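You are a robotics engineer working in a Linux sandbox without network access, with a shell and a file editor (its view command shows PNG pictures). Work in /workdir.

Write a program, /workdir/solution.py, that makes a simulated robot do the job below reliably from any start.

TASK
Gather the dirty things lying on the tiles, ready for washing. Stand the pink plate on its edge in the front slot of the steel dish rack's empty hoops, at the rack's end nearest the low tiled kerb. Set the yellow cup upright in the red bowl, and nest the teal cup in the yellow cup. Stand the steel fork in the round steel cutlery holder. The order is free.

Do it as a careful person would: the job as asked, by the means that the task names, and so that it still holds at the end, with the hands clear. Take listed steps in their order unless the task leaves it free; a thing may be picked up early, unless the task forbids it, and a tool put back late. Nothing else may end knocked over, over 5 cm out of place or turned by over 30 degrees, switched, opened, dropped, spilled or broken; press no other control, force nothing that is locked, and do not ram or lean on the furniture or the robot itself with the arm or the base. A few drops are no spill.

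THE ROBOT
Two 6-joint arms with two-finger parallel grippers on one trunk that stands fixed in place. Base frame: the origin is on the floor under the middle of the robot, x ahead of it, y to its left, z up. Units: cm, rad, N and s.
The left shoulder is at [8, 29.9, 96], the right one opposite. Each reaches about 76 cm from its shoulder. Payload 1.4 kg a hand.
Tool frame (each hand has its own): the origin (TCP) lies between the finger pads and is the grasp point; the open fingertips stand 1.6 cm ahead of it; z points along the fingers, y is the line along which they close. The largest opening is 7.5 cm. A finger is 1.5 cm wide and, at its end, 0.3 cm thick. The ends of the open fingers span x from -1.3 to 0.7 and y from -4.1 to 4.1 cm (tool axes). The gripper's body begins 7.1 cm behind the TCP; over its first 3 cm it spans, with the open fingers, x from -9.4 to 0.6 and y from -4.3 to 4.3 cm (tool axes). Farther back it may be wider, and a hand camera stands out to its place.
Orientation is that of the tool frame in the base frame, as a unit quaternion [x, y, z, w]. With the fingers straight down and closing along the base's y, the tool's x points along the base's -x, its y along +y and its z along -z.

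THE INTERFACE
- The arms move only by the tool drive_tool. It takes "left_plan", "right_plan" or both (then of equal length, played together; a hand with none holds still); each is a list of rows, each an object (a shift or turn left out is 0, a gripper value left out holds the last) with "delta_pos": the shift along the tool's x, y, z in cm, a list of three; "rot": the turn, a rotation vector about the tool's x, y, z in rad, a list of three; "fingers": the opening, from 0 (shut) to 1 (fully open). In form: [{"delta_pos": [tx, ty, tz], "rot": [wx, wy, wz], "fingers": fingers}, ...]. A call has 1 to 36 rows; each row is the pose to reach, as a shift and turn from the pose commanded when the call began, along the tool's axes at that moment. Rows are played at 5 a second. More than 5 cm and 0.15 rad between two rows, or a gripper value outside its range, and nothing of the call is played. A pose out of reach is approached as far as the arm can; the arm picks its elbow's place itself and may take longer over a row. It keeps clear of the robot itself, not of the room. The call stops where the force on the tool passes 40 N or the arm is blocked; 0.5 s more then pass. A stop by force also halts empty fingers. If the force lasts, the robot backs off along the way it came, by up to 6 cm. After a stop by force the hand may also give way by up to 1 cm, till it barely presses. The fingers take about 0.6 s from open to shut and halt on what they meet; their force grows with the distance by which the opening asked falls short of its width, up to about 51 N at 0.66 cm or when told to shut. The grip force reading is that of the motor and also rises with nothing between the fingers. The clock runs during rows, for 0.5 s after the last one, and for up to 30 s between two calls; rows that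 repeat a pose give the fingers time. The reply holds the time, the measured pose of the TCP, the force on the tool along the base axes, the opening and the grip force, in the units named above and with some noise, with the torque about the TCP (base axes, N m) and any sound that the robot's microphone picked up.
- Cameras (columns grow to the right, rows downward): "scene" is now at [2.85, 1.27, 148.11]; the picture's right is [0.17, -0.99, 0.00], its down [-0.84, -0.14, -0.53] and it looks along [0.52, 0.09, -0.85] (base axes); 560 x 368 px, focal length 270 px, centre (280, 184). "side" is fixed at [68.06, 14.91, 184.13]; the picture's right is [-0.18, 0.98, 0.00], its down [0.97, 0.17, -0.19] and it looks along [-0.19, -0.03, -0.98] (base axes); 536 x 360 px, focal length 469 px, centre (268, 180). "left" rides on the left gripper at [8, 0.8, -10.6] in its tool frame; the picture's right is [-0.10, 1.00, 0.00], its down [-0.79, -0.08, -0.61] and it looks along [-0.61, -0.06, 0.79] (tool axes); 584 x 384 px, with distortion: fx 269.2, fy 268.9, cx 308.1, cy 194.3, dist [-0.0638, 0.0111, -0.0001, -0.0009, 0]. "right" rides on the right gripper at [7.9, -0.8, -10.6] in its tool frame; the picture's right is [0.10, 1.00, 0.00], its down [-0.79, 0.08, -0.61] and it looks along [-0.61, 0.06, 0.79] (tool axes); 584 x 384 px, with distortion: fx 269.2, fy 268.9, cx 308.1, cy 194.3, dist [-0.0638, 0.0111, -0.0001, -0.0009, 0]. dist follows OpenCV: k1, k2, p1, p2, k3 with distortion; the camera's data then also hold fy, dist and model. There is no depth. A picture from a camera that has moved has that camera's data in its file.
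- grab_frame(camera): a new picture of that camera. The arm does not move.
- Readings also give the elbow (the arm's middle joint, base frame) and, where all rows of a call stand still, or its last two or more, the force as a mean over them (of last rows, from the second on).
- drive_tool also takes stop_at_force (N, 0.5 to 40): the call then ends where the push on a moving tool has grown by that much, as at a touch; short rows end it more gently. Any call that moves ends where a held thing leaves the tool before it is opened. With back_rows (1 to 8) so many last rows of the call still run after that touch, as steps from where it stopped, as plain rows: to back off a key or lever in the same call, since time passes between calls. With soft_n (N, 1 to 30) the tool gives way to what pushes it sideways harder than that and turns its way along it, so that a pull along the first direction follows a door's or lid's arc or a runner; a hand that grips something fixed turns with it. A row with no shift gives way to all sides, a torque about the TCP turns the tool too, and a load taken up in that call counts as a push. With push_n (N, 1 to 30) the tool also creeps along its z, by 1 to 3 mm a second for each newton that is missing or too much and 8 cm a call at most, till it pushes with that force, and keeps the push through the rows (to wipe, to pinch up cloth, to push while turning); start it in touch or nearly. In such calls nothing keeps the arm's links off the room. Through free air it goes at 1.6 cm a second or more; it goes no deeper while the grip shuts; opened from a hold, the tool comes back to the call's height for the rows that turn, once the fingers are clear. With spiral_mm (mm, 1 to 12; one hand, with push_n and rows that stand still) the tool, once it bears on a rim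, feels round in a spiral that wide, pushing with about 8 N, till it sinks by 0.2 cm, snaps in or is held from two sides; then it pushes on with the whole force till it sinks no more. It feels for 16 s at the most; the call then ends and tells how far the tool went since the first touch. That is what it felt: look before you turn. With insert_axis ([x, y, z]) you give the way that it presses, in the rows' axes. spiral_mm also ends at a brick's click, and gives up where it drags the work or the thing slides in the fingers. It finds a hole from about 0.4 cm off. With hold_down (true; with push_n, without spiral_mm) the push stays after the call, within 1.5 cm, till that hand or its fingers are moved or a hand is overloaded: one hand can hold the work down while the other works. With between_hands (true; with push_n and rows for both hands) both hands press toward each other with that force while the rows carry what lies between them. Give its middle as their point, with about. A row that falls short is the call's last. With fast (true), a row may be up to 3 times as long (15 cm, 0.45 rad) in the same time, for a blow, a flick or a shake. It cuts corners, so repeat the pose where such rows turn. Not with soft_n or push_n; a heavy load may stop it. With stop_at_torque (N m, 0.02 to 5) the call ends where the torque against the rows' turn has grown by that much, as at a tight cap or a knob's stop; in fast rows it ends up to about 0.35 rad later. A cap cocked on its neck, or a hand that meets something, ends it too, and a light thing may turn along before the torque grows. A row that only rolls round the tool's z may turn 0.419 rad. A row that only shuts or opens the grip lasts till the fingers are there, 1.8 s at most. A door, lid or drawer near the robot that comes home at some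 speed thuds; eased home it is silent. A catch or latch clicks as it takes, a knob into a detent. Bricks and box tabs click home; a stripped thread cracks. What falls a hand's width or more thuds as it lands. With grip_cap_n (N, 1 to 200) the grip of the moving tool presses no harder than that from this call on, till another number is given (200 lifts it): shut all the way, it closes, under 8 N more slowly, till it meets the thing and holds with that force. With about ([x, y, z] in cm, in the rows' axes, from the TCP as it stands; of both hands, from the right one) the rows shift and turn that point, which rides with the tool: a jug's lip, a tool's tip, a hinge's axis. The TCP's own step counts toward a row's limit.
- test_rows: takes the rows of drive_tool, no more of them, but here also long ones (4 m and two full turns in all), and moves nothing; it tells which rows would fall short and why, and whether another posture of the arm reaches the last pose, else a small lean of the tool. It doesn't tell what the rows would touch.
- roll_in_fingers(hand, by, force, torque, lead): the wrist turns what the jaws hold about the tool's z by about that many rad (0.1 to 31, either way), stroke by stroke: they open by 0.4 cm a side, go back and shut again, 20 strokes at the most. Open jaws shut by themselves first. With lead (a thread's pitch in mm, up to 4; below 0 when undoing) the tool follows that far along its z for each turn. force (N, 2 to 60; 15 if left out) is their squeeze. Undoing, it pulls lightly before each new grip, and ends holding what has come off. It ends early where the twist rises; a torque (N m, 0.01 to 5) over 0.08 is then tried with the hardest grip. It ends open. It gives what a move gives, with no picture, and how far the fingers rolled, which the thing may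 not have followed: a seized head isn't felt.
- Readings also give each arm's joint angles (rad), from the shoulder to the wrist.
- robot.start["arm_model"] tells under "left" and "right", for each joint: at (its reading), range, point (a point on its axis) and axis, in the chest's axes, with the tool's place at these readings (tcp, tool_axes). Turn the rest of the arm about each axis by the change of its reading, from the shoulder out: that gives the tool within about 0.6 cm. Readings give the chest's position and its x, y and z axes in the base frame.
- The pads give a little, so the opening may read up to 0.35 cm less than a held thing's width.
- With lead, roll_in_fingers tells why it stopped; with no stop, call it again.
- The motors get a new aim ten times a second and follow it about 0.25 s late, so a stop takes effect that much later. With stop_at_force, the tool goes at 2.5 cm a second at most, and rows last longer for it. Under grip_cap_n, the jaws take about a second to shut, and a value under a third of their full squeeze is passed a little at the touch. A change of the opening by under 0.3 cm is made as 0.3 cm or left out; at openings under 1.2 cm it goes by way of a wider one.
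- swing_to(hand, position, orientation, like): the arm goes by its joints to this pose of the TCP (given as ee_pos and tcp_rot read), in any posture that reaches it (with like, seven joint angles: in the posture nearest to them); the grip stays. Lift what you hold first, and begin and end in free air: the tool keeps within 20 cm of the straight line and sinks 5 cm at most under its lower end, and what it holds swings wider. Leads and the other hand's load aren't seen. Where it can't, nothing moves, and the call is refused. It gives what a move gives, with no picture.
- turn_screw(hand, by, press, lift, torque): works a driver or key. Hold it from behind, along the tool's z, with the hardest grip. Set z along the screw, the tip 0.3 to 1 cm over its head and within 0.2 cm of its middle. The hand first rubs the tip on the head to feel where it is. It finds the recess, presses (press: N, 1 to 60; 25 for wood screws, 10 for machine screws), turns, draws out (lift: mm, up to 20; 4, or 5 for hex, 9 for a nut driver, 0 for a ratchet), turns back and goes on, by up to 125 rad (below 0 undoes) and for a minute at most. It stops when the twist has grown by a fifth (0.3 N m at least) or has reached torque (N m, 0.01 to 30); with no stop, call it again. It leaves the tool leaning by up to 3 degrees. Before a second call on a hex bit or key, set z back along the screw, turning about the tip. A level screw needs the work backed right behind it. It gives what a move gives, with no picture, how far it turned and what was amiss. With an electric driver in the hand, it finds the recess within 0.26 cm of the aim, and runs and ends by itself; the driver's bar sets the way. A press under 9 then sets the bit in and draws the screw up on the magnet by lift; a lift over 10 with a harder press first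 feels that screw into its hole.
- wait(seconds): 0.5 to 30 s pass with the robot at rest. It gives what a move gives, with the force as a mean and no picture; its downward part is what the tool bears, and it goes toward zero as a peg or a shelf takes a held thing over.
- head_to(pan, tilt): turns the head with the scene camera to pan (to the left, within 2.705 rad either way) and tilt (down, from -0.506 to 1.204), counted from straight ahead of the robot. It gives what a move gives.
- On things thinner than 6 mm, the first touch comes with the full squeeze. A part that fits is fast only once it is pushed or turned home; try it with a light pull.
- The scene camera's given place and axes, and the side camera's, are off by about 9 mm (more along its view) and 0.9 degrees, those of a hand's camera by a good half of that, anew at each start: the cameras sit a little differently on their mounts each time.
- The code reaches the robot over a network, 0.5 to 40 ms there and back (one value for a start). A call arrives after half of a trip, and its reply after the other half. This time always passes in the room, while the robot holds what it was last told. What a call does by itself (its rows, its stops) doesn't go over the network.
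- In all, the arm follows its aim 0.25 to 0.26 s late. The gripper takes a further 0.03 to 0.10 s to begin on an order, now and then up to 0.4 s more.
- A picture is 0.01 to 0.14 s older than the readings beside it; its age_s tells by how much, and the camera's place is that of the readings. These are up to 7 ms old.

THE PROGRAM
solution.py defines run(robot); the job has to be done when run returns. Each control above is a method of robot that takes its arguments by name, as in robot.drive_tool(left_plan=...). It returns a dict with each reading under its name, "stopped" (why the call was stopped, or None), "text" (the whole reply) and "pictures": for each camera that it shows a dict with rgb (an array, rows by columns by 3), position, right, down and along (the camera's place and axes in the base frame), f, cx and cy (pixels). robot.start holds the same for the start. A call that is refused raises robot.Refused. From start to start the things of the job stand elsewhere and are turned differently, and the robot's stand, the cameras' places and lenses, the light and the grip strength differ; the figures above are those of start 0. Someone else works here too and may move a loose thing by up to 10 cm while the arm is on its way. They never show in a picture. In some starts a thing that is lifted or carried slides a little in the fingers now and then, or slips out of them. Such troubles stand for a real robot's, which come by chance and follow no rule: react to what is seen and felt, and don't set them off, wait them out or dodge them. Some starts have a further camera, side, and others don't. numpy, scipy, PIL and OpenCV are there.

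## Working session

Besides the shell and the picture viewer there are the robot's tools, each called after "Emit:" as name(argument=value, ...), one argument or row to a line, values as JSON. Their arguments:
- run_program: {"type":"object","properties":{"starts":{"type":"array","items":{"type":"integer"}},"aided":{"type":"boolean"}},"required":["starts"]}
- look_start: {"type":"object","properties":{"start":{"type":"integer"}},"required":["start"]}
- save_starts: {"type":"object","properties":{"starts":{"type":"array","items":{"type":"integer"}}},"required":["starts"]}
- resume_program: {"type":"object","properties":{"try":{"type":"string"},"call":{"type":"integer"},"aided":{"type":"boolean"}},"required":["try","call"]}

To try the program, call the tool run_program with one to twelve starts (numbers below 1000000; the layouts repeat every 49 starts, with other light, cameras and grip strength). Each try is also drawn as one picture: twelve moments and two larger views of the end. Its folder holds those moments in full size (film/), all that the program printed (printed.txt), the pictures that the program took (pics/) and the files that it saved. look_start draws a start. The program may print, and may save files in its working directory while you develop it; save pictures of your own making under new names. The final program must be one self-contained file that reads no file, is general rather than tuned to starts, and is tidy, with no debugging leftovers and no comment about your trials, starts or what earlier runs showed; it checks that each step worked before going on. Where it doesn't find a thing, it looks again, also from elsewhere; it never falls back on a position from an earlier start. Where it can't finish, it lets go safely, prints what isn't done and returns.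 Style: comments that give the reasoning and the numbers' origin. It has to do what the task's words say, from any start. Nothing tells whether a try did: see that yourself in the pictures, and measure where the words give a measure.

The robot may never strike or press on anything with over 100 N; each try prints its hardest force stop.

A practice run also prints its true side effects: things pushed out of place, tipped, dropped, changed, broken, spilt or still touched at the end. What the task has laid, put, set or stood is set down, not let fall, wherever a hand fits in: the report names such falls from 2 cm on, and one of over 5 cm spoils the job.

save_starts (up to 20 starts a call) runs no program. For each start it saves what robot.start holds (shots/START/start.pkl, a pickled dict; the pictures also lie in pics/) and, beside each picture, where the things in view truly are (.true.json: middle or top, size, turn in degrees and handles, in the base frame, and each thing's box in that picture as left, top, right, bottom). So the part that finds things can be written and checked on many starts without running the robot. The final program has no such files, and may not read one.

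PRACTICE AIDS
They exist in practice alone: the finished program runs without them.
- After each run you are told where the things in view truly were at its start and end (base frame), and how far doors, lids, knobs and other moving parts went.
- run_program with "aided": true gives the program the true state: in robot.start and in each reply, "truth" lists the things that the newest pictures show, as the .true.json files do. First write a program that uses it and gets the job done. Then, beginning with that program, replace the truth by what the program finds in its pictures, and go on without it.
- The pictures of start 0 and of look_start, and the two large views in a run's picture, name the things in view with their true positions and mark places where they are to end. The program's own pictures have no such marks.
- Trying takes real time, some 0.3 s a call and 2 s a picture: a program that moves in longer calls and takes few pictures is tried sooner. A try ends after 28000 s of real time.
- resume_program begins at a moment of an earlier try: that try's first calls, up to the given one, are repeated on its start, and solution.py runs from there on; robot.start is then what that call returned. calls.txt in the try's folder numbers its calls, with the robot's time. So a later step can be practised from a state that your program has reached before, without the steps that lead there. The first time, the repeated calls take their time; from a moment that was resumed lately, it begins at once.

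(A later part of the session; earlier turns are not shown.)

Emit:
run_program(
  starts=[174,175,176,177,178,179,180,181,182,183,184,185],
  aided=false,
)

```text
start 174: the program ran to its end; ended at 213 s after 116 calls; force stops 0; side effects: none; picture: runs/031_start174/film.png
truly, at the start (base frame, cm): pink plate middle [50.8, 9.1, 76.7], turned 95.0 degrees; left front plate slot top [79.3, 7.0, 84.5], turned -84.0 degrees; yellow cup middle [56.2, -8.7, 79.0], turned -84.0 degrees; dirty bowl top [26.9, 13.7, 76.0], turned 82.0 degrees; teal cup middle [45.3, -8.2, 79.0], turned 1.0 degrees; dirty cup top [56.2, -8.7, 75.6], turned -84.0 degrees; fork middle [30.8, -22.9, 76.1], turned 96.0 degrees; spoon holder top [51.5, -21.2, 75.4], turned -84.0 degrees; steel spoon holder middle [51.5, -21.2, 80.8], turned -84.0 degrees; red bowl middle [26.9, 13.7, 78.2], turned 82.0 degrees; blue scouring sponge middle [66.7, -25.6, 75.9]; steel wok turner middle [58.5, -54.5, 85.1], turned -152.0 degrees; big wash pot middle [50.0, -59.2, 81.3], turned -97.0 degrees; small white bowl middle [81.8, -18.5, 92.6], turned 17.0 degrees
truly, at the end (base frame, cm): pink plate middle [80.5, 6.9, 94.4], turned 76.0 degrees; left front plate slot top [79.3, 7.0, 84.5], turned -84.0 degrees; yellow cup middle [26.5, 13.9, 80.0], turned -17.0 degrees; dirty bowl top [26.9, 13.7, 76.0], turned 82.0 degrees; teal cup middle [26.5, 13.9, 84.7], turned 82.0 degrees; dirty cup top [26.5, 13.9, 76.6], turned -17.0 degrees; fork middle [53.3, -21.1, 83.3], turned -175.0 degrees; spoon holder top [51.5, -21.2, 75.4], turned -84.0 degrees; blue tap lever middle [41.7, -71.0, 120.2], turned to 0.0 degrees (shut 0.0, open 90.0); big wash pot middle [50.0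, -59.2, 81.3], turned -97.0 degrees
truly, parts that move: blue tap lever turns from 0 (shut) to 90 (open) degrees: 0 at the start, 0 to 0 on the way, 0 at the end
All four things are in their places.

start 175: the program ran to its end; ended at 238 s after 136 calls; force stops 0; side effects: none; picture: runs/031_start175/film.png
truly, at the start (base frame, cm): pink plate middle [54.7, 26.1, 76.7], turned 164.0 degrees; left front plate slot top [82.3, 18.2, 84.5], turned -93.0 degrees; yellow cup middle [57.1, 6.2, 79.0], turned -93.0 degrees; dirty bowl top [31.1, 23.8, 76.0], turned 177.0 degrees; teal cup middle [45.2, 7.8, 79.0], turned -93.0 degrees; dirty cup top [57.1, 6.2, 75.6], turned -93.0 degrees; fork middle [33.2, -5.1, 76.1], turned 102.0 degrees; spoon holder top [52.1, -4.3, 75.4], turned 2.0 degrees; steel wok turner middle [52.4, -39.4, 85.1], turned -160.0 degrees; big wash pot middle [43.4, -42.8, 81.3], turned -106.0 degrees; steel spoon holder middle [52.1, -4.3, 80.8], turned 2.0 degrees; blue scouring sponge middle [64.9, -12.1, 75.9]; red bowl middle [31.1, 23.8, 78.2], turned 177.0 degrees; old pipe offcut middle [74.6, -54.1, 74.8], turned -93.0 degrees
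truly, at the end (base frame, cm): pink plate middle [83.6, 18.0, 94.6], turned 52.0 degrees; left front plate slot top [82.3, 18.2, 84.5], turned -93.0 degrees; yellow cup middle [31.6, 23.7, 80.0], turned -142.0 degrees; dirty bowl top [31.1, 23.8, 76.0], turned 177.0 degrees; teal cup middle [31.6, 23.7, 85.0], turned -51.0 degrees; dirty cup top [31.6, 23.7, 76.6], turned -142.0 degrees; fork middle [53.6, -3.2, 83.3], turned -143.0 degrees; spoon holder top [52.1, -4.2, 75.4], turned 2.0 degrees; big wash pot middle [43.4, -42.8, 81.3], turned -106.0 degrees; steel wok turner middle [52.4, -39.4, 85.1], turned -160.0 degrees; red bowl middle [31.1, 23.8, 78.2], turned 177.0 degrees; steel spoon holder middle [52.1, -4.2, 80.8], turned 2.0 degrees
All four things are in their places.

start 176: the program ran to its end; ended at 269 s after 139 calls; force stops 0; side effects: none; picture: runs/031_start176/film.png
truly, at the start (base frame, cm): pink plate middle [48.3, 28.0, 76.7], turned -141.0 degrees; left front plate slot top [72.9, 40.9, 84.5], turned -48.0 degrees; yellow cup middle [58.1, 13.0, 79.0], turned -104.0 degrees; dirty bowl top [26.5, 17.1, 76.0], turned 145.0 degrees; teal cup middle [56.5, -2.4, 79.0], turned 143.0 degrees; dirty cup top [58.1, 13.0, 75.6], turned -104.0 degrees; fork middle [49.6, -13.1, 76.1], turned -51.0 degrees; spoon holder top [66.8, 1.8, 75.4], turned -48.0 degrees; red bowl middle [26.5, 17.1, 78.2], turned 145.0 degrees; steel spoon holder middle [66.8, 1.8, 80.8], turned -48.0 degrees; plaster chip middle [31.3, 80.1, 75.1], turned 22.0 degrees
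truly, at the end (base frame, cm): pink plate middle [73.9, 41.6, 94.4], turned 144.0 degrees; left front plate slot top [72.9, 40.9, 84.5], turned -48.0 degrees; yellow cup middle [26.9, 16.9, 80.0], turned 156.0 degrees; dirty bowl top [26.5, 17.1, 76.0], turned 145.0 degrees; teal cup middle [26.9, 16.9, 85.0], turned 93.0 degrees; dirty cup top [26.9, 16.9, 76.6], turned 156.0 degrees; fork middle [68.5, 2.0, 83.3], turned -168.0 degrees; spoon holder top [66.7, 1.8, 75.4], turned -48.0 degrees; red bowl middle [26.5, 17.1, 78.2], turned 145.0 degrees
yellow cup: the yellow cup is not where it was
All four things are in their places.

start 177: the program ran to its end; ended at 204 s after 114 calls; force stops 0; side effects: none; picture: runs/031_start177/film.png
truly, at the start (base frame, cm): pink plate middle [50.9, 25.9, 76.7], turned 17.0 degrees; left front plate slot top [78.3, 22.4, 84.5], turned -84.0 degrees; yellow cup middle [55.2, 6.7, 79.0], turned -84.0 degrees; dirty bowl top [28.0, 17.1, 76.0], turned -166.0 degrees; teal cup middle [38.6, 0.6, 79.0], turned -67.0 degrees; dirty cup top [55.2, 6.7, 75.6], turned -84.0 degrees; fork middle [30.6, -13.3, 76.1], turned -147.0 degrees; spoon holder top [52.4, -11.3, 75.4], turned 90.0 degrees; big wash pot middle [49.1, -43.8, 81.3], turned -97.0 degrees; steel wok turner middle [57.5, -39.1, 85.1], turned -152.0 degrees; steel spoon holder middle [52.4, -11.3, 80.8], turned 90.0 degrees; red bowl middle [28.0, 17.1, 78.2], turned -166.0 degrees; blue tap lever middle [40.8, -55.6, 120.2], turned to 0.0 degrees (shut 0.0, open 90.0); blue scouring sponge middle [65.7, -10.3, 75.9]
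truly, at the end (base frame, cm): pink plate middle [79.5, 22.2, 94.6], turned -94.0 degrees; left front plate slot top [78.3, 22.4, 84.5], turned -84.0 degrees; yellow cup middle [28.8, 17.6, 80.0], turned 30.0 degrees; dirty bowl top [28.0, 17.1, 76.0], turned -166.0 degrees; teal cup middle [28.8, 17.6, 84.9], turned -106.0 degrees; dirty cup top [28.8, 17.6, 76.6], turned 30.0 degrees; fork middle [53.9, -12.3, 83.3], turned 155.0 degrees; spoon holder top [52.3, -11.5, 75.4], turned 87.0 degrees; big wash pot middle [49.1, -43.8, 81.3], turned -97.0 degrees; red bowl middle [28.0, 17.1, 78.2], turned -166.0 degrees
truly, parts that move: blue tap lever turns from 0 (shut) to 90 (open) degrees: 0 at the start, 0 to 0 on the way, 0 at the end
All four things are in their places.

start 178: the program ran to its end; ended at 201 s after 115 calls; force stops 0; side effects: none; picture: runs/031_start178/film.png
truly, at the start (base frame, cm): pink plate middle [54.0, -10.3, 76.7], turned 87.0 degrees; left front plate slot top [80.8, -14.3, 84.5], turned -87.0 degrees; yellow cup middle [56.9, -28.7, 79.0], turned -87.0 degrees; dirty bowl top [30.9, -8.4, 76.0], turned 14.0 degrees; teal cup middle [47.8, -31.1, 79.0], turned -2.0 degrees; dirty cup top [56.9, -28.7, 75.6], turned -87.0 degrees; fork middle [30.4, -32.1, 76.1], turned 115.0 degrees; spoon holder top [52.3, -49.5, 75.4], turned 69.0 degrees; steel spoon holder middle [52.3, -49.5, 80.8], turned 69.0 degrees; red bowl middle [30.9, -8.4, 78.2], turned 14.0 degrees
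truly, at the end (base frame, cm): pink plate middle [82.0, -14.4, 94.4], turned -139.0 degrees; left front plate slot top [80.8, -14.3, 84.5], turned -87.0 degrees; yellow cup middle [31.5, -7.9, 80.0], turned -128.0 degrees; dirty bowl top [30.9, -8.4, 76.0], turned 14.0 degrees; teal cup middle [31.5, -7.9, 84.9], turned 41.0 degrees; dirty cup top [31.5, -7.9, 76.6], turned -128.0 degrees; fork middle [54.2, -49.5, 83.3], turned -179.0 degrees; spoon holder top [52.4, -49.5, 75.4], turned 69.0 degrees; sponge middle [41.2, 65.6, 76.6]
All four things are in their places.

start 179: the program ran to its end; ended at 270 s after 154 calls; force stops 0; side effects: none; picture: runs/031_start179/film.png
truly, at the start (base frame, cm): pink plate middle [55.1, 21.2, 76.7], turned 164.0 degrees; left front plate slot top [80.7, 12.3, 84.5], turned -95.0 degrees; yellow cup middle [55.2, 1.2, 79.0], turned -95.0 degrees; dirty bowl top [31.1, 23.1, 76.0], turned 0.0 degrees; teal cup middle [42.3, 1.6, 79.0], turned 63.0 degrees; dirty cup top [55.2, 1.2, 75.6], turned -95.0 degrees; fork middle [27.7, -9.3, 76.1], turned -80.0 degrees; spoon holder top [48.2, -10.3, 75.4], turned -95.0 degrees; big wash pot middle [39.7, -47.3, 81.3], turned -108.0 degrees; steel wok turner middle [48.9, -44.2, 85.1], turned -162.0 degrees; steel spoon holder middle [48.2, -10.3, 80.8], turned -95.0 degrees; red bowl middle [31.1, 23.1, 78.2], turned 0.0 degrees; blue scouring sponge middle [62.3, -17.4, 75.9]
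truly, at the end (base frame, cm): pink plate middle [82.0, 12.0, 94.5], turned -71.0 degrees; left front plate slot top [80.7, 12.3, 84.5], turned -95.0 degrees; yellow cup middle [31.4, 23.4, 80.0], turned 56.0 degrees; dirty bowl top [31.1, 23.1, 76.0], turned 0.0 degrees; teal cup middle [31.4, 23.4, 84.5], turned 107.0 degrees; dirty cup top [31.4, 23.4, 76.6], turned 56.0 degrees; fork middle [50.1, -10.1, 83.3], turned 177.0 degrees; spoon holder top [48.2, -10.3, 75.4], turned -95.0 degrees; red bowl middle [31.1, 23.1, 78.2], turned 0.0 degrees; big wash pot middle [39.7, -47.3, 81.3], turned -108.0 degrees; steel wok turner middle [48.9, -44.2, 85.1], turned -162.0 degrees; steel spoon holder middle [48.2, -10.3, 80.8], turned -95.0 degrees
truly, parts that move: blue tap lever turns from 0 (shut) to 90 (open) degrees: 0 at the start, 0 to 0 on the way, 0 at the end
yellow cup: the yellow cup is not where it was
All four things are in their places.

start 180: the program ran to its end; ended at 206 s after 114 calls; force stops 0; side effects: none; picture: runs/031_start180/film.png
truly, at the start (base frame, cm): pink plate middle [51.7, 30.9, 76.7], turned -77.0 degrees; left front plate slot top [82.4, 25.2, 84.5], turned -85.0 degrees; yellow cup middle [59.0, 9.9, 79.0], turned -85.0 degrees; dirty bowl top [30.9, 27.8, 76.0], turned 93.0 degrees; teal cup middle [47.8, 8.1, 79.0], turned -74.0 degrees; dirty cup top [59.0, 9.9, 75.6], turned -85.0 degrees; fork middle [32.4, 4.1, 76.1], turned -26.0 degrees; spoon holder top [54.2, -7.7, 75.4], turned -39.0 degrees; big wash pot middle [51.9, -40.4, 81.3], turned -98.0 degrees; steel wok turner middle [60.4, -35.9, 85.1], turned -153.0 degrees; steel spoon holder middle [54.2, -7.7, 80.8], turned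 -39.0 degrees; red bowl middle [30.9, 27.8, 78.2], turned 93.0 degrees
truly, at the end (base frame, cm): pink plate middle [83.7, 25.1, 94.5], turned 86.0 degrees; left front plate slot top [82.4, 25.2, 84.5], turned -85.0 degrees; yellow cup middle [31.2, 27.9, 80.0], turned -118.0 degrees; dirty bowl top [30.9, 27.8, 76.0], turned 93.0 degrees; teal cup middle [31.2, 27.9, 84.5], turned -41.0 degrees; dirty cup top [31.2, 27.9, 76.6], turned -118.0 degrees; fork middle [55.8, -7.0, 83.3], turned -156.0 degrees; spoon holder top [54.1, -7.7, 75.4], turned -39.0 degrees; red bowl middle [30.9, 27.8, 78.2], turned 93.0 degrees; big wash pot middle [51.9, -40.4, 81.3], turned -98.0 degrees
All four things are in their places.

start 181: the program ran to its end; ended at 474 s after 245 calls; force stops 0; side effects: none; picture: runs/031_start181/film.png
truly, at the start (base frame, cm): pink plate middle [53.7, -37.0, 76.7], turned 146.0 degrees; left front plate slot top [68.7, -59.9, 84.5], turned -132.0 degrees; yellow cup middle [41.7, -53.1, 79.0], turned -132.0 degrees; dirty bowl top [39.7, -16.6, 76.0], turned 62.0 degrees; teal cup middle [23.5, -50.9, 79.0], turned 147.0 degrees; dirty cup top [41.7, -53.1, 75.6], turned -132.0 degrees; fork middle [9.2, -46.7, 76.1], turned -121.0 degrees; spoon holder top [22.4, -66.5, 75.4], turned 140.0 degrees; red bowl middle [39.7, -16.6, 78.2], turned 62.0 degrees; steel spoon holder middle [22.4, -66.5, 80.8], turned 140.0 degrees; blue scouring sponge middle [35.9, -72.2, 75.9]
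truly, at the end (base frame, cm): pink plate middle [69.4, -60.9, 94.5], turned -123.0 degrees; left front plate slot top [68.7, -59.9, 84.5], turned -132.0 degrees; yellow cup middle [40.1, -16.6, 80.0], turned -157.0 degrees; dirty bowl top [39.7, -16.6, 76.0], turned 62.0 degrees; teal cup middle [40.1, -16.6, 84.5], turned -105.0 degrees; dirty cup top [40.1, -16.6, 76.6], turned -157.0 degrees; fork middle [23.8, -67.7, 83.3], turned 135.0 degrees; spoon holder top [22.5, -66.5, 75.4], turned 140.0 degrees; steel spoon holder middle [22.5, -66.5, 80.8], turned 140.0 degrees; steel wok turner middle [9.0, -85.2, 85.1], turned 160.0 degrees; blue scouring sponge middle [35.9, -72.2, 75.9]; big wash pot middle [-0.1, -82.1, 81.3], turned -145.0 degrees
fork: the right arm has no free way
fork: the right arm has no free way
fork: the right arm has no free way
clearing up: the right arm was stopped: stopped in row 5 (right hand): the held thing left the tool; the commanded pose is now the measured one
fork: the right arm has no free way
clearing up: the right arm was stopped: stopped in row 5 (right hand): the held thing left the tool; the commanded pose is now the measured one
All four things are in their places.

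start 182: the program ran to its end; ended at 227 s after 127 calls; force stops 0; side effects: none; picture: runs/031_start182/film.png
truly, at the start (base frame, cm): pink plate middle [51.3, 23.0, 76.7], turned -168.0 degrees; left front plate slot top [77.0, 16.6, 84.5], turned -88.0 degrees; yellow cup middle [52.9, 2.6, 79.0], turned -88.0 degrees; dirty bowl top [27.3, 18.8, 76.0], turned -88.0 degrees; teal cup middle [35.3, 3.7, 79.0], turned -90.0 degrees; dirty cup top [52.9, 2.6, 75.6], turned -88.0 degrees; fork middle [27.8, -5.8, 76.1], turned -97.0 degrees; spoon holder top [48.2, -13.7, 75.4], turned -98.0 degrees; red bowl middle [27.3, 18.8, 78.2], turned -88.0 degrees; big wash pot middle [43.2, -47.4, 81.3], turned -101.0 degrees; steel wok turner middle [51.9, -43.3, 85.1], turned -156.0 degrees; steel spoon holder middle [48.2, -13.7, 80.8], turned -98.0 degrees; blue scouring sponge middle [62.1, -15.1, 75.9]
truly, at the end (base frame, cm): pink plate middle [77.5, 16.1, 95.0], turned 86.0 degrees; left front plate slot top [77.0, 16.6, 84.5], turned -88.0 degrees; yellow cup middle [27.9, 19.1, 80.0], turned 33.0 degrees; dirty bowl top [27.3, 18.7, 76.0], turned -89.0 degrees; teal cup middle [27.9, 19.1, 84.5], turned -44.0 degrees; dirty cup top [27.9, 19.1, 76.6], turned 33.0 degrees; fork middle [50.0, -14.4, 83.3], turned 160.0 degrees; spoon holder top [48.3, -13.7, 75.4], turned -98.0 degrees; big wash pot middle [43.2, -47.4, 81.3], turned -101.0 degrees; white soap tub middle [43.9, -76.8, 107.6], turned 20.0 degrees; steel wok turner middle [51.9, -43.3, 85.1], turned -156.0 degrees; red bowl middle [27.3, 18.7, 78.2], turned -89.0 degrees
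All four things are in their places.

start 183: the program ran to its end; ended at 248 s after 141 calls; force stops 0; side effects: none; picture: runs/031_start183/film.png
truly, at the start (base frame, cm): pink plate middle [49.2, 11.8, 76.7], turned 7.0 degrees; left front plate slot top [74.7, 6.3, 84.5], turned -91.0 degrees; yellow cup middle [49.9, -6.5, 79.0], turned -91.0 degrees; dirty bowl top [26.2, 16.8, 76.0], turned -100.0 degrees; teal cup middle [36.3, -7.3, 79.0], turned -57.0 degrees; dirty cup top [49.9, -6.5, 75.6], turned -91.0 degrees; fork middle [26.5, -26.5, 76.1], turned -12.0 degrees; spoon holder top [44.6, -23.6, 75.4], turned 178.0 degrees; red bowl middle [26.2, 16.8, 78.2], turned -100.0 degrees; steel spoon holder middle [44.6, -23.6, 80.8], turned 178.0 degrees; blue scouring sponge middle [58.2, -24.6, 75.9]
truly, at the end (base frame, cm): pink plate middle [75.9, 6.1, 94.4], turned 91.0 degrees; left front plate slot top [74.7, 6.3, 84.5], turned -91.0 degrees; yellow cup middle [26.3, 17.4, 80.0], turned 0.0 degrees; dirty bowl top [26.2, 16.8, 76.0], turned -100.0 degrees; teal cup middle [26.3, 17.4, 84.5], turned -26.0 degrees; dirty cup top [26.3, 17.4, 76.6], turned 0.0 degrees; fork middle [46.2, -22.5, 83.3], turned -140.0 degrees; spoon holder top [44.7, -23.5, 75.4], turned 178.0 degrees; steel wok turner middle [46.5, -52.2, 85.1], turned -159.0 degrees; big wash pot middle [37.6, -55.8, 81.3], turned -104.0 degrees; steel spoon holder middle [44.7, -23.5, 80.8], turned 178.0 degrees; red bowl middle [26.2, 16.8, 78.2], turned -100.0 degrees
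yellow cup: the right arm is held off the robot's own body
fork: the fingers missed the fork
All four things are in their places.

start 184: the program ran to its end; ended at 284 s after 144 calls; force stops 0; side effects: none; picture: runs/031_start184/film.png
truly, at the start (base frame, cm): pink plate middle [51.5, 26.9, 76.7], turned 37.0 degrees; left front plate slot top [74.7, 38.4, 84.5], turned -50.0 degrees; yellow cup middle [60.1, 9.1, 79.0], turned 123.0 degrees; dirty bowl top [31.2, 10.6, 76.0], turned 49.0 degrees; teal cup middle [54.2, -2.1, 79.0], turned -127.0 degrees; dirty cup top [60.1, 9.1, 75.6], turned 123.0 degrees; fork middle [47.9, -12.8, 76.1], turned -61.0 degrees; spoon holder top [67.7, 0.9, 75.4], turned -59.0 degrees; steel spoon holder middle [67.7, 0.9, 80.8], turned -59.0 degrees; red bowl middle [31.2, 10.6, 78.2], turned 49.0 degrees; plaster chip middle [34.5, 79.0, 75.1], turned 20.0 degrees
truly, at the end (base frame, cm): pink plate middle [75.8, 39.1, 94.4], turned -25.0 degrees; left front plate slot top [74.7, 38.4, 84.5], turned -50.0 degrees; yellow cup middle [32.0, 10.5, 80.0], turned 118.0 degrees; dirty bowl top [31.2, 10.6, 76.0], turned 49.0 degrees; teal cup middle [32.0, 10.5, 84.9], turned -97.0 degrees; dirty cup top [32.0, 10.5, 76.6], turned 118.0 degrees; fork middle [69.4, 1.0, 83.3], turned -172.0 degrees; spoon holder top [67.6, 0.6, 75.4], turned -62.0 degrees; sponge middle [-4.7, 78.8, 76.6]
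yellow cup: the yellow cup is not where it was
All four things are in their places.

start 185: the program ran to its end; ended at 213 s after 119 calls; force stops 0; side effects: none; picture: runs/031_start185/film.png
truly, at the start (base frame, cm): pink plate middle [53.5, 22.6, 76.7], turned 6.0 degrees; left front plate slot top [77.8, 20.8, 84.5], turned -84.0 degrees; yellow cup middle [54.8, 5.0, 79.0], turned -84.0 degrees; dirty bowl top [29.2, 22.4, 76.0], turned -170.0 degrees; teal cup middle [32.2, 4.1, 79.0], turned 43.0 degrees; dirty cup top [54.8, 5.0, 75.6], turned -84.0 degrees; fork middle [37.6, -13.3, 76.1], turned -105.0 degrees; spoon holder top [50.4, -10.6, 75.4], turned 28.0 degrees; big wash pot middle [49.0, -45.5, 81.3], turned -97.0 degrees; steel wok turner middle [57.4, -40.8, 85.1], turned -151.0 degrees; steel spoon holder middle [50.4, -10.6, 80.8], turned 28.0 degrees; red bowl middle [29.2, 22.4, 78.2], turned -170.0 degrees; blue scouring sponge middle [65.4, -11.9, 75.9]
truly, at the end (base frame, cm): pink plate middle [79.1, 20.8, 94.5], turned -179.0 degrees; left front plate slot top [77.8, 20.8, 84.5], turned -84.0 degrees; yellow cup middle [29.8, 23.1, 80.0], turned 17.0 degrees; dirty bowl top [29.2, 22.4, 76.0], turned -170.0 degrees; teal cup middle [29.8, 23.1, 84.9], turned 111.0 degrees; dirty cup top [29.8, 23.1, 76.6], turned 17.0 degrees; fork middle [52.3, -10.5, 83.3], turned -174.0 degrees; red bowl middle [29.2, 22.4, 78.2], turned -170.0 degrees; big wash pot middle [49.0, -45.5, 81.3], turned -97.0 degrees
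All four things are in their places.
```

```bash
cd /workdir; cp solution.py solution_v29.py; cat src/p5_arm.py; cat src/p4_space.py
```

```text
# --------------------------------------------------------------------------------------------
# An arm: where it truly is, and how it gets elsewhere
# --------------------------------------------------------------------------------------------
# The readings are off by an offset at each joint (most at the wrist), by a shift of the arm's
# foot, by a small turn of the hand camera about the fingertips and by the shoulder's sag under
# the outstretched arm. Their usual sizes, from comparing hand pictures with readings:
ARM_ERRORS = np.r_[np.array([0.9, 0.9, 0.9, 2.7, 2.2, 2.7]) * DEG, 1.2, 1.0, 0.6, [0.3 * DEG] * 3, 0.6 * DEG]
USUAL_SAG = 1.4 * DEG
PICTURE_NOISE = np.diag([0.12] * 3 + [0.3 * DEG] * 3) ** 2     # what those errors leave unexplained
LEAST_SLACK = 0.07                             # the robot itself keeps 0.05 rad off the joints' ends


def true_joints(q, errors):
    outreach = math.sin(q[1]) + 0.6 * math.sin(q[1] + q[2] - FOREARM_KINK) - 0.9   # the shoulder's load
    return q + errors[:6] + (0, (USUAL_SAG + errors[12]) * outreach, 0, 0, 0, 0)


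class Arm:
    def __init__(self, place, name):
        self.place, self.name, self.side = place, name, 1 if name == "left" else -1
        self.errors, self.doubt = np.zeros(len(ARM_ERRORS)), np.diag(ARM_ERRORS ** 2)
        self.thing, self.held = None, None     # what the hand holds, and its pose in the tool frame
        self.shyness = 0.0                     # further distance to keep from the robot's body
        self.boxed_in = False                  # whether it found no way the last time
        view = View(place.reading["pictures"][name])
        self.stated_eye = inverse(forward(self.side, self.q)) @ view.pose
        self.eye = fit_hand_camera(view.at(self.stated_eye), self.gap)

    @property
    def q(self):
        return np.delete(self.place.reading[self.name + "_joint angles"], 2)   # the third is fixed

    @property
    def gap(self):
        return self.place.reading[self.name + "_finger_gap"]

    @property
    def gripping(self):
        """Empty fingers shut to nothing, and fingers that have come loose press with nothing."""
        return self.gap > 0.15 and self.place.reading[self.name + "_grasp_force"] > 5

    def tool(self, q=None, errors=None):
        """The tool's true pose in the room at the joint readings q."""
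        q, errors = self.q if q is None else q, self.errors if errors is None else errors
        return self.place.base @ shift(*errors[6:9]) @ forward(self.side, true_joints(q, errors))

    def posture(self, tool):
        """The joint readings at which the tool truly has this pose; None if out of reach."""
        q = backward(self.side, inverse(self.place.base @ shift(*self.errors[6:9])) @ tool)
        return None if q is None else 2 * q - true_joints(q, self.errors)

    def camera(self, q):
        """The hand camera's pose, how it changes with the errors, and its covariance."""
        def pose(errors):
            return self.tool(q, errors) @ twist(np.r_[0, 0, 0, errors[9:12]]) @ self.eye

        back = inverse(pose(self.errors))
        slope = jacobian(lambda errors: untwist(back @ pose(errors)), self.errors)
        return inverse(back), slope, slope @ self.doubt @ slope.T + PICTURE_NOISE

    def look(self):
        """Takes a hand picture. Its tile joints place it, and correct the arm's errors as well."""
        view = View(self.place.robot.grab_frame(camera=self.name)["pictures"][self.name])
        q = backward(self.side, view.pose @ inverse(self.stated_eye))
        pose, slope, prior = self.camera(self.q if q is None else q)
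        view = view.at(pose)
        # Joints are only found within 3 cm, so try several starts while the wrist is still unsure.
        variances, ways = np.linalg.eigh(prior[3:, 3:])
        spans = [(0, -1.5, 1.5) if variance > DEG ** 2 else (0,) for variance in variances]
        spread = prior[:, 3:] @ ways / np.sqrt(variances)
        fits = [register(view, prior, spread @ span) for span in itertools.product(*spans)]
        x, posterior, agreeing = max(fits, key=lambda fit: fit[2])
        if agreeing >= 4 and x @ np.linalg.solve(prior, x) < 40:
            gain = self.doubt @ slope.T @ np.linalg.inv(prior)       # a Kalman filter's update
            self.errors = self.errors + gain @ x
            self.doubt = self.doubt - gain @ (prior - posterior) @ gain.T
            view = view.at(view.pose @ twist(x))
        view.grey[hand_mask(view, view.pose @ inverse(self.eye), self.gap)] = np.nan
        return view

    def unsureness(self, q, after=None):
        """Standard deviation (cm) of the fingertips' place at q, now or after a look from a posture."""
        doubt = self.doubt
        if after is not None:
            _, slope, prior = self.camera(after)
            doubt = doubt - doubt @ slope.T @ np.linalg.solve(prior + PICTURE_NOISE, slope @ doubt)
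        slope = jacobian(lambda errors: self.tool(q, errors)[:3, 3], self.errors)
        return math.sqrt(np.trace(slope @ doubt @ slope.T))

    # ---- free space ----

    def hand(self, gap=None, loaded=True):
        """The spheres of the hand and its load, in the tool frame."""
        hand = hand_spheres(self.gap if gap is None else gap)
        if self.thing and loaded:
            return np.vstack([hand, carry_spheres(self.held, self.thing.spheres)])
        return hand

    def spheres(self, q=None, hand=None):
        """The hand's spheres and the links' spheres, in the room."""
        foot = self.place.base @ shift(*self.errors[6:9])
        *frames, tool = links(self.side, true_joints(self.q if q is None else q, self.errors))
        return (carry_spheres(foot @ tool, self.hand() if hand is None else hand),
                np.vstack([carry_spheres(foot @ f, s) for f, s in zip(frames, LINK_SPHERES)]))

    def own_room(self, q, hand):
        """How much nearer the robot lets the hand come to its body; it goes by the readings.

        It keeps 1.9 cm, of which the large spheres already hold a part.
        """
        gaps = box_gaps(carry_spheres(forward(self.side, q), hand), OWN_BOXES).min(1)
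        return (gaps - np.where(hand[:, 3] < 2, 1.9, 0.7)).min() - self.shyness

    def gaps(self, q, obstacles, gap=None, working=False):
        """The distance to each obstacle. At work the load is left out and the tips may touch the tiles."""
        boxes, cylinders, others = obstacles
        local = self.hand(gap, loaded=not working)
        hand, arm = self.spheres(q, local)
        both = np.vstack([hand, arm + (0, 0, 0, 0.7)])      # the looks place the hand better than the links
        to_boxes = box_gaps(both, boxes)
        fingers_to_tiles = to_boxes[:2 * len(FINGER_SPHERES), 0]
        fingers_to_tiles[fingers_to_tiles > -0.3] += 3 * working
        to_itself = sphere_gaps(hand, arm[:4]).min() + 2    # the arm's own shape is known better
        return np.hstack([to_boxes.min(0), cylinder_gaps(both, cylinders).min(0),
                          sphere_gaps(both, others).min(), self.own_room(q, local), to_itself])

    def clearance(self, q, obstacles, gap=None, working=False):
        return self.gaps(q, obstacles, gap, working).min()

    def may_glide(self, goal, obstacles, margin):
        """Whether a pose close by is in reach and, within the margin, no nearer to any obstacle."""
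        q = self.posture(goal)
        return slack(q) > 0.05 and np.all(self.gaps(q, obstacles) > np.minimum(self.gaps(self.q, obstacles), margin))

    def steps(self, start, end, length=3.2):
        """Postures after start up to end, turning all joints evenly; a row allows 5 cm, 0.15 rad."""
        count = 1
        while True:
            path = [start + (end - start) * k / count for k in range(count + 1)]
            poses = [forward(self.side, q) for q in path]
            worst = max(max(d / length, a / (0.035 * length))
                        for d, a in map(apart, poses, poses[1:]))
            if worst <= 1:
                return path[1:]
            count = max(count + 1, math.ceil(count * worst))

    def route(self, start, end, obstacles, gap=None):
        """The shortest free way between two postures on a map of others; None if there is none."""
        ends = [(self.tool(q)[:3, 3], self.gaps(q, obstacles, gap)) for q in (start, end)]
        ends = [(point, np.minimum(gaps, max(gaps[gaps > 0].min(), 0.7))) for point, gaps in ends]

        def free(q):
            # 2.5 cm covers the soft arm's lag. Near a tighter start or end less has to do, but an
            # obstacle's generous outline that is already entered there must be left more steeply.
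            at = self.tool(q)[:3, 3]
            needed = [room - 0.2 + np.where(room < -1, 0.3, 0.15) * math.dist(at, point) for point, room in ends]
            return np.all(self.gaps(q, obstacles, gap) > np.minimum(2.5, np.minimum(*needed)))

        if all(map(free, self.steps(start, end))):
            return self.steps(start, end)
        line = [start + (end - start) * k for k in (0, 0.25, 0.5, 0.75, 1)]
        stops = [self.posture(shift(z=up) @ self.tool(q)) for q in line for up in (2, 4, 7, 11, 16, 22)]
        stops += [self.posture(self.tool(q) @ shift(z=-back)) for q in (start, end) for back in (3, 7)]
        stops += [self.posture(shift(*aside) @ self.tool(start)) for aside in circle(9, 2, 24)]
        random = np.random.default_rng(0)
        stops += [q + random.normal(size=6) * width for q in line for width in np.linspace(0.08, 0.7, 90)]
        stops = np.array([start, end] + [q for q in stops if slack(q) > LEAST_SLACK and free(q)])
        places = np.column_stack([[self.tool(q)[:3, 3] for q in stops], 15 * stops])
        lengths = np.linalg.norm(places[:, None] - places, axis=2) + 1
        legs = {}                              # only the legs of a shortest way get checked
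        while len(legs) < 1500:
            total, before = dijkstra(lengths, indices=0, return_predecessors=True)
            if total[1] == math.inf:
                break
            path, b = [], 1
            while b:
                a = before[b]
                if (a, b) not in legs:
                    leg = self.steps(stops[a], stops[b])
                    legs[a, b] = leg if all(map(free, leg[len(leg) // 2:] + leg[:len(leg) // 2])) else None
                if legs[a, b] is None:
                    lengths[a, b] = lengths[b, a] = math.inf
                    break
                path, b = legs[a, b] + path, a
            else:
                return path
        return None

    # ---- moving ----

    def drive(self, rows, **options):
        robot = self.place.robot
        try:
            self.place.reading = robot.drive_tool(**{self.name + "_plan": rows}, **options)
        except robot.Refused as refusal:
            raise Trouble(f"a move of the {self.name} arm was refused: {refusal}") from refusal

    def play(self, path, gap=None, **options):
        """Drives through postures. Rows count from the last command, which is near the reading."""
        while path:
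            here = inverse(forward(self.side, self.q))
            rows = []
            for q in path[:36]:
                six = untwist(here @ forward(self.side, q))
                if rows and np.linalg.norm(six[3:]) > 2.8:           # a rotation vector flips at pi
                    break
                rows.append({"delta_pos": six[:3].tolist(), "rot": six[3:].tolist()})
                if gap is not None:
                    rows[-1]["fingers"] = gap / FULL_GAP
            end, path = path[len(rows) - 1], path[len(rows):]
            self.drive(rows, **options)
            if "meet the robot's body" in self.place.reading["text"] and apart(self.tool(), self.tool(end))[0] > 1:
                self.shyness += 0.4
                raise Trouble(f"the {self.name} arm is held off the robot's own body")
            if self.place.reading["stopped"]:
                raise Trouble(f"the {self.name} arm was stopped: {self.place.reading['stopped']}")
            if path:
                path = self.steps(self.q, path[0]) + path[1:]

    def fingers(self, gap, **options):
        self.drive([{"fingers": gap / FULL_GAP}] * 2, **options)

    def travel(self, goal, gap=None):
        """Goes through free space to a posture."""
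        if goal is None:
            raise Trouble(f"the {self.name} arm cannot reach")
        path = self.route(self.q, goal, self.place.obstacles(self), max(self.gap, gap or 0))
        self.boxed_in = path is None
        if self.boxed_in:
            raise Trouble(f"the {self.name} arm has no free way")
        self.play(path, gap)
        if apart(self.tool(), self.tool(goal))[0] > 4.5:             # sag and friction make up to 3 cm
            raise Trouble(f"the {self.name} arm has caught on something")

    def glide(self, goal, step=1.2, within=None):
        """Moves the tool straight to a pose.

        With within (cm) it goes on till the joints' friction is made up for, which is for free
        air only. Without, it is one move, and a touch presses with just 6 N for each cm too far.
        """
        for _ in range(4):
            distance, angle = apart(self.tool(), goal)
            count = max(1, math.ceil(max(distance / step, angle / (0.04 * step))))
            path = [self.posture(pose) for pose in between(self.tool(), goal, count)]
            if any(q is None for q in path):
                raise Trouble(f"the {self.name} arm cannot reach")
            self.play(path)
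            distance, angle = apart(self.tool(), goal)
            if within is None or max(distance, 8 * angle) < within:
                return

    def lower(self, goal, press=0.3):
        """Comes down to a pose in which something rests; returns how far above it that ended."""
        for _ in range(2):
            self.glide(shift(z=-press) @ goal, step=0.8)
            above = self.tool()[2, 3] - goal[2, 3]
            if not 0.3 < above < 1.6:          # only this much can be the joints' friction
                break
        return above

    def rise(self):
        """The open fingers may begin astride the pot's rim; straight up is the sure way off it."""
        obstacles, goal = self.place.obstacles(self), shift(z=6) @ self.tool()
        if self.clearance(self.q, obstacles) < 4:
            self.boxed_in = not self.may_glide(goal, obstacles, 2.5)
            if not self.boxed_in:
                self.glide(goal)

    def back_out(self):
        """Draws the open fingers straight back, clear of what they were around."""
        obstacles = self.place.obstacles(self, ignore=self.place.things)
        for goal in self.tool() @ shift(z=-6), self.tool() @ shift(z=-4), shift(z=5) @ self.tool():
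            if self.may_glide(goal, obstacles, 0):
                self.glide(goal, within=0.8)
                return


# --------------------------------------------------------------------------------------------
# Free space. The robot and its load are clouds of spheres (x, y, z, radius); the room is made
# of boxes and upright cylinders.
# --------------------------------------------------------------------------------------------
FIXED_BOXES = np.array([                       # x from, to; y from, to; z from, to
    (-200, 200, -200, 200, 0, TILES),          # the counter's level
    (37, 200, -200, 200, 0, 250),              # back wall
    (-200, 200, -200, -95, 0, 250),            # side wall
    (-60, 37, -95, -77.5, 0, 104),             # ledge along it
    (-48, 37, -95, -82, 0, 135),               # what stands on the ledge
    (-45, -41, -90, -65.5, 109.5, 122),        # tap
    (-51, -41, -76, -71.5, 118, 122.5),        # its lever
    (-31, 37, 24, 33, 0, 80),                  # kerb
    (-11.5, 30, -62, 9.5, 0, RAIL_TOP + 0.3),  # rack up to its rails
    (-12, 0, -7, 13, 0, 78),                   # slab under the rack's foot
    (-21, -10, -35, -27, 0, 77.1),             # scouring sponge
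    (2.4, 30, -9, 9, 0, 95),                   # hoops behind the slot
    (-3.6, -2.2, -6, 6, 0, 94.8),              # the first hoop, its top
    (-3.6, -2.2, -9, 9, 0, 92.5),              # and its flanks
    (-6, 30, -62, -9.5, 0, 104),               # dishes in the rack
    (28, 37, -64, 11, 0, 125),                 # the rack's tall back
    (-30, -14, -71, -53.5, 0, 96.5),           # handle of the wok turner, and the pot's far handle
    (-54.5, -48, -65, -55, 84, 88)], float)    # the pot's near handle
FIXED_CYLINDERS = [(-36, -63, 14.8, 88)]       # x, y, radius, top: the wash pot
# A pan's handle sticks out of the rack. A touch would upset the dishes on it, so it is made 6 mm thicker.
PAN_HANDLE = np.linspace((-16.4, -17.2, 92.8, 2.2), (-4, -23.8, 88, 2.2), 9)
# The robot's shelf and mast in the base frame, from where test_rows says that a hand would meet them.
OWN_BOXES = np.array([(-10, 14.7, -41.7, 41.7, 80.3, 86), (-12, 7, -7, 7, 0, 160)], float)

FINGER_SPHERES = np.array([                    # y counted outward from the pad
    (-0.15, 0.15, 1.15, 0.5), (-0.7, 0.3, -0.3, 1.0), (-0.6, 0.7, -2.5, 1.1), (-3.0, 0.3, -2.5, 1.0),
    (-0.8, 1.3, -5.0, 1.5), (-3.5, 0.8, -5.0, 1.5), (-6.0, 0.3, -5.0, 1.0),
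    (-1.0, 1.8, -7.5, 1.6), (-4.4, 1.5, -7.5, 1.8), (-7.8, 1.0, -7.5, 1.6)])
HAND_SPHERES = np.array(
    [(x, y, -8.8, 1.9) for x in (-7.7, -4.4, -1.1) for y in (-2.7, 0, 2.7)]        # the jaws' slide
    + [(-4.4, 0, -12.5, 3.6), (-4.4, 0, -16.6, 4.0)]                               # the motors
    + [(2.0, 0, -12.0, 1.8), (5.2, 0, -12.0, 1.8), (8.7, 0, -11.7, 2.8)])          # the camera
LINK_SPHERES = (
    np.array([(0, 0, 11, 4.5), (0, 0, 18, 5.0), (0, 0, 26, 6.5)]),                 # upper arm
    np.array([(-5, 0, 2, 6.0), (-6, 0, 9, 4.5), (-6, 0, 15, 4.2), (-6, 0, 20, 4.2), (-6, 0, 24.5, 4.5)]),
    np.array([(0, 0, 3.5, 4.0), (6, 0, 0, 4.0), (4.5, 0, 4.5, 3.5)]))              # wrist link


def hand_spheres(gap):
    finger = FINGER_SPHERES + (0, gap / 2, 0, 0)
    return np.vstack([finger, finger * (1, -1, 1, 1), HAND_SPHERES])


def carry_spheres(pose, spheres):
    return np.column_stack([carry(pose, spheres[:, :3]), spheres[:, 3]])


def box_gaps(spheres, boxes):
    beyond = np.maximum(boxes[:, 0::2] - spheres[:, None, :3], spheres[:, None, :3] - boxes[:, 1::2])
    outside = np.linalg.norm(np.maximum(beyond, 0), axis=2) + np.minimum(beyond.max(2), 0)
    return outside - spheres[:, 3:]


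def cylinder_gaps(spheres, cylinders):
    cylinders = np.asarray(cylinders, float)
    aside = np.linalg.norm(spheres[:, None, :2] - cylinders[:, :2], axis=2) - cylinders[:, 2]
    above = spheres[:, 2:3] - cylinders[:, 3]
    outside = np.hypot(np.maximum(aside, 0), np.maximum(above, 0))
    return outside + np.minimum(np.maximum(aside, above), 0) - spheres[:, 3:]


def sphere_gaps(spheres, others):
    return np.linalg.norm(spheres[:, None, :3] - others[:, :3], axis=2) - spheres[:, 3:] - others[:, 3]
```

View /workdir/runs/031_start181/film.png

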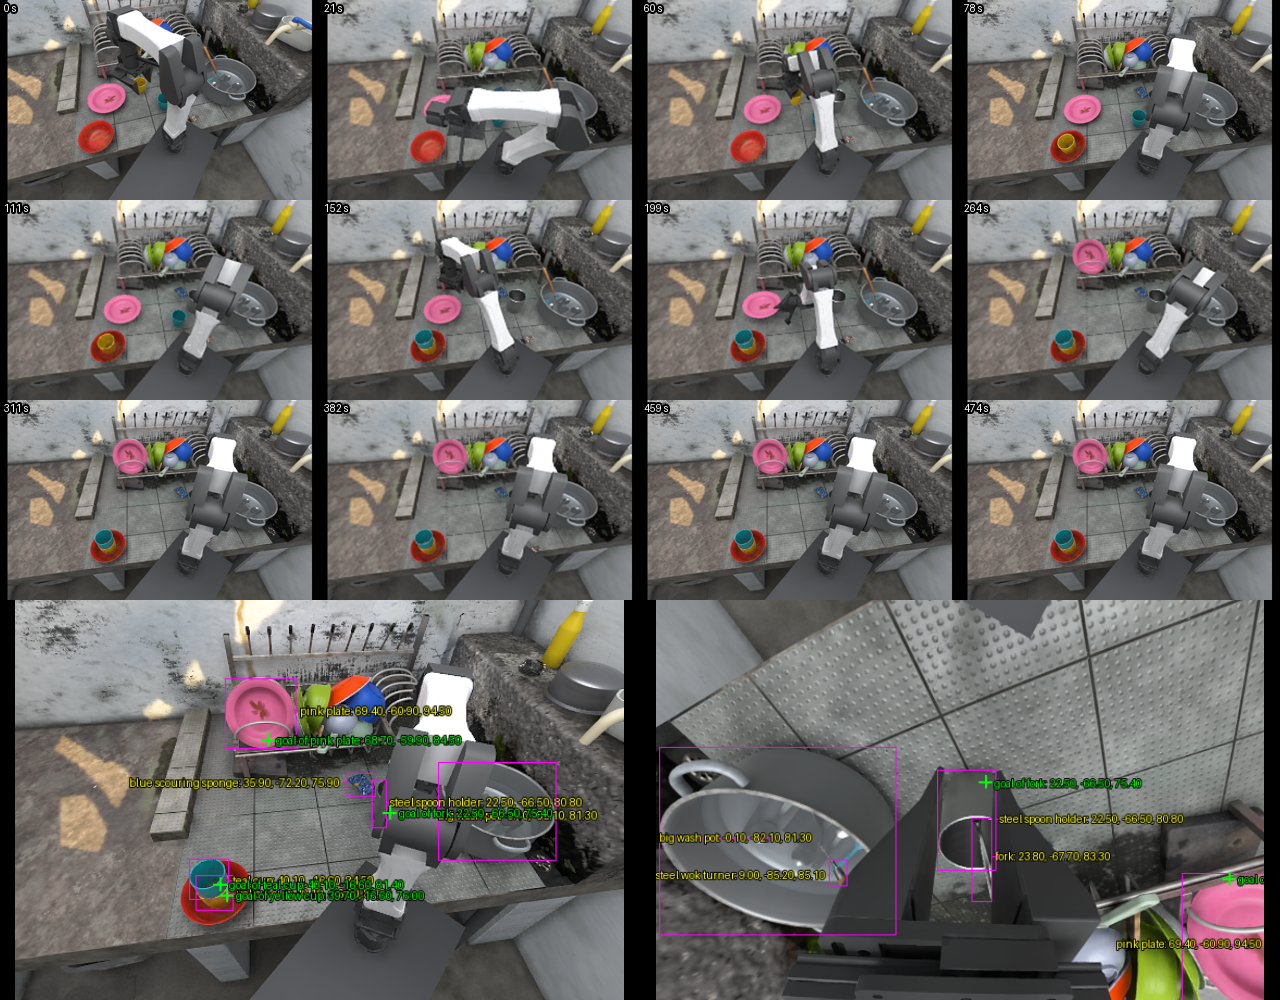

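```bash
cd /workdir; ls runs/031_start181 runs/031_start181/pics | head -120; cut -c1-200 runs/031_start181/calls.txt | sed -n 90,175p
```

```text
runs/031_start181:
calls.txt
film
film.png
pics
printed.txt
solution.py

runs/031_start181/pics:
000_left.json
000_left.png
000_right.json
000_right.png
000_scene.json
000_scene.png
000_side.json
000_side.png
005_scene.json
005_scene.png
007_right.json
007_right.png
010_right.json
010_right.png
012_right.json
012_right.png
015_right.json
015_right.png
018_right.json
018_right.png
021_right.json
021_right.png
023_right.json
023_right.png
026_right.json
026_right.png
030_right.json
030_right.png
039_right.json
039_right.png
053_scene.json
053_scene.png
055_right.json
055_right.png
058_right.json
058_right.png
062_right.json
062_right.png
065_right.json
065_right.png
068_right.json
068_right.png
072_right.json
072_right.png
079_right.json
079_right.png
089_scene.json
089_scene.png
091_right.json
091_right.png
094_right.json
094_right.png
096_right.json
096_right.png
100_right.json
100_right.png
104_right.json
104_right.png
108_right.json
108_right.png
110_right.json
110_right.png
112_right.json
112_right.png
119_right.json
119_right.png
125_right.json
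125_right.png
147_scene.json
147_scene.png
149_right.json
149_right.png
151_right.json
151_right.png
155_right.json
155_right.png
171_scene.json
171_scene.png
173_right.json
173_right.png
176_right.json
176_right.png
193_scene.json
193_scene.png
195_right.json
195_right.png
198_right.json
198_right.png
210_scene.json
210_scene.png
212_right.json
212_right.png
214_right.json
214_right.png
217_right.json
217_right.png
231_scene.json
231_scene.png
233_right.json
233_right.png
235_right.json
235_right.png
238_right.json
238_right.png
253_scene.json
253_scene.png
255_right.json
255_right.png
258_right.json
258_right.png
266_scene.json
90 195.7 s drive_tool
91 196.8 s drive_tool
92 198.5 s drive_tool
93 205.6 s drive_tool
94 205.6 s grab_frame
95 207.0 s drive_tool
96 207.8 s drive_tool
97 208.5 s drive_tool
98 209.2 s drive_tool
99 209.2 s grab_frame
100 211.0 s drive_tool
101 212.1 s drive_tool
102 213.9 s drive_tool
103 214.6 s drive_tool
104 215.3 s drive_tool
105 216.1 s drive_tool
106 217.8 s drive_tool
107 218.5 s drive_tool
108 219.8 s drive_tool
109 220.9 s drive_tool
110 222.1 s drive_tool
111 223.6 s drive_tool
112 225.1 s drive_tool
113 226.2 s drive_tool
114 227.6 s drive_tool
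115 228.3 s drive_tool
116 229.8 s drive_tool
117 230.7 s drive_tool
118 236.5 s drive_tool
119 236.5 s grab_frame
120 239.1 s drive_tool
121 239.1 s grab_frame
122 241.8 s drive_tool
123 241.9 s grab_frame
124 244.7 s drive_tool
125 249.0 s drive_tool
126 249.1 s grab_frame
127 251.0 s drive_tool
128 251.7 s drive_tool
129 253.0 s drive_tool
130 254.0 s drive_tool
131 256.5 s drive_tool
132 258.0 s drive_tool
133 263.7 s drive_tool
134 264.6 s drive_tool
135 266.6 s drive_tool
136 267.3 s drive_tool
137 268.4 s drive_tool
138 269.9 s drive_tool
139 270.9 s drive_tool
140 273.2 s drive_tool
141 273.2 s grab_frame
142 277.2 s drive_tool
143 277.2 s grab_frame
144 282.2 s drive_tool
145 286.6 s drive_tool
146 286.6 s grab_frame
147 288.3 s drive_tool
148 289.0 s drive_tool
149 290.4 s drive_tool
150 291.3 s drive_tool
151 294.0 s drive_tool
152 295.5 s drive_tool
153 301.2 s drive_tool
154 302.2 s drive_tool
155 304.1 s drive_tool
156 304.8 s drive_tool
157 305.9 s drive_tool
158 307.7 s drive_tool
159 308.6 s drive_tool
160 310.9 s drive_tool
161 310.9 s grab_frame
162 314.7 s drive_tool
163 314.7 s grab_frame
164 319.9 s drive_tool
165 324.4 s drive_tool
166 324.4 s grab_frame
167 326.1 s drive_tool
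168 326.8 s drive_tool
169 328.2 s drive_tool
170 329.1 s drive_tool
171 331.6 s drive_tool
172 333.1 s drive_tool
173 339.2 s drive_tool
174 340.4 s drive_tool
175 341.9 s drive_tool
```

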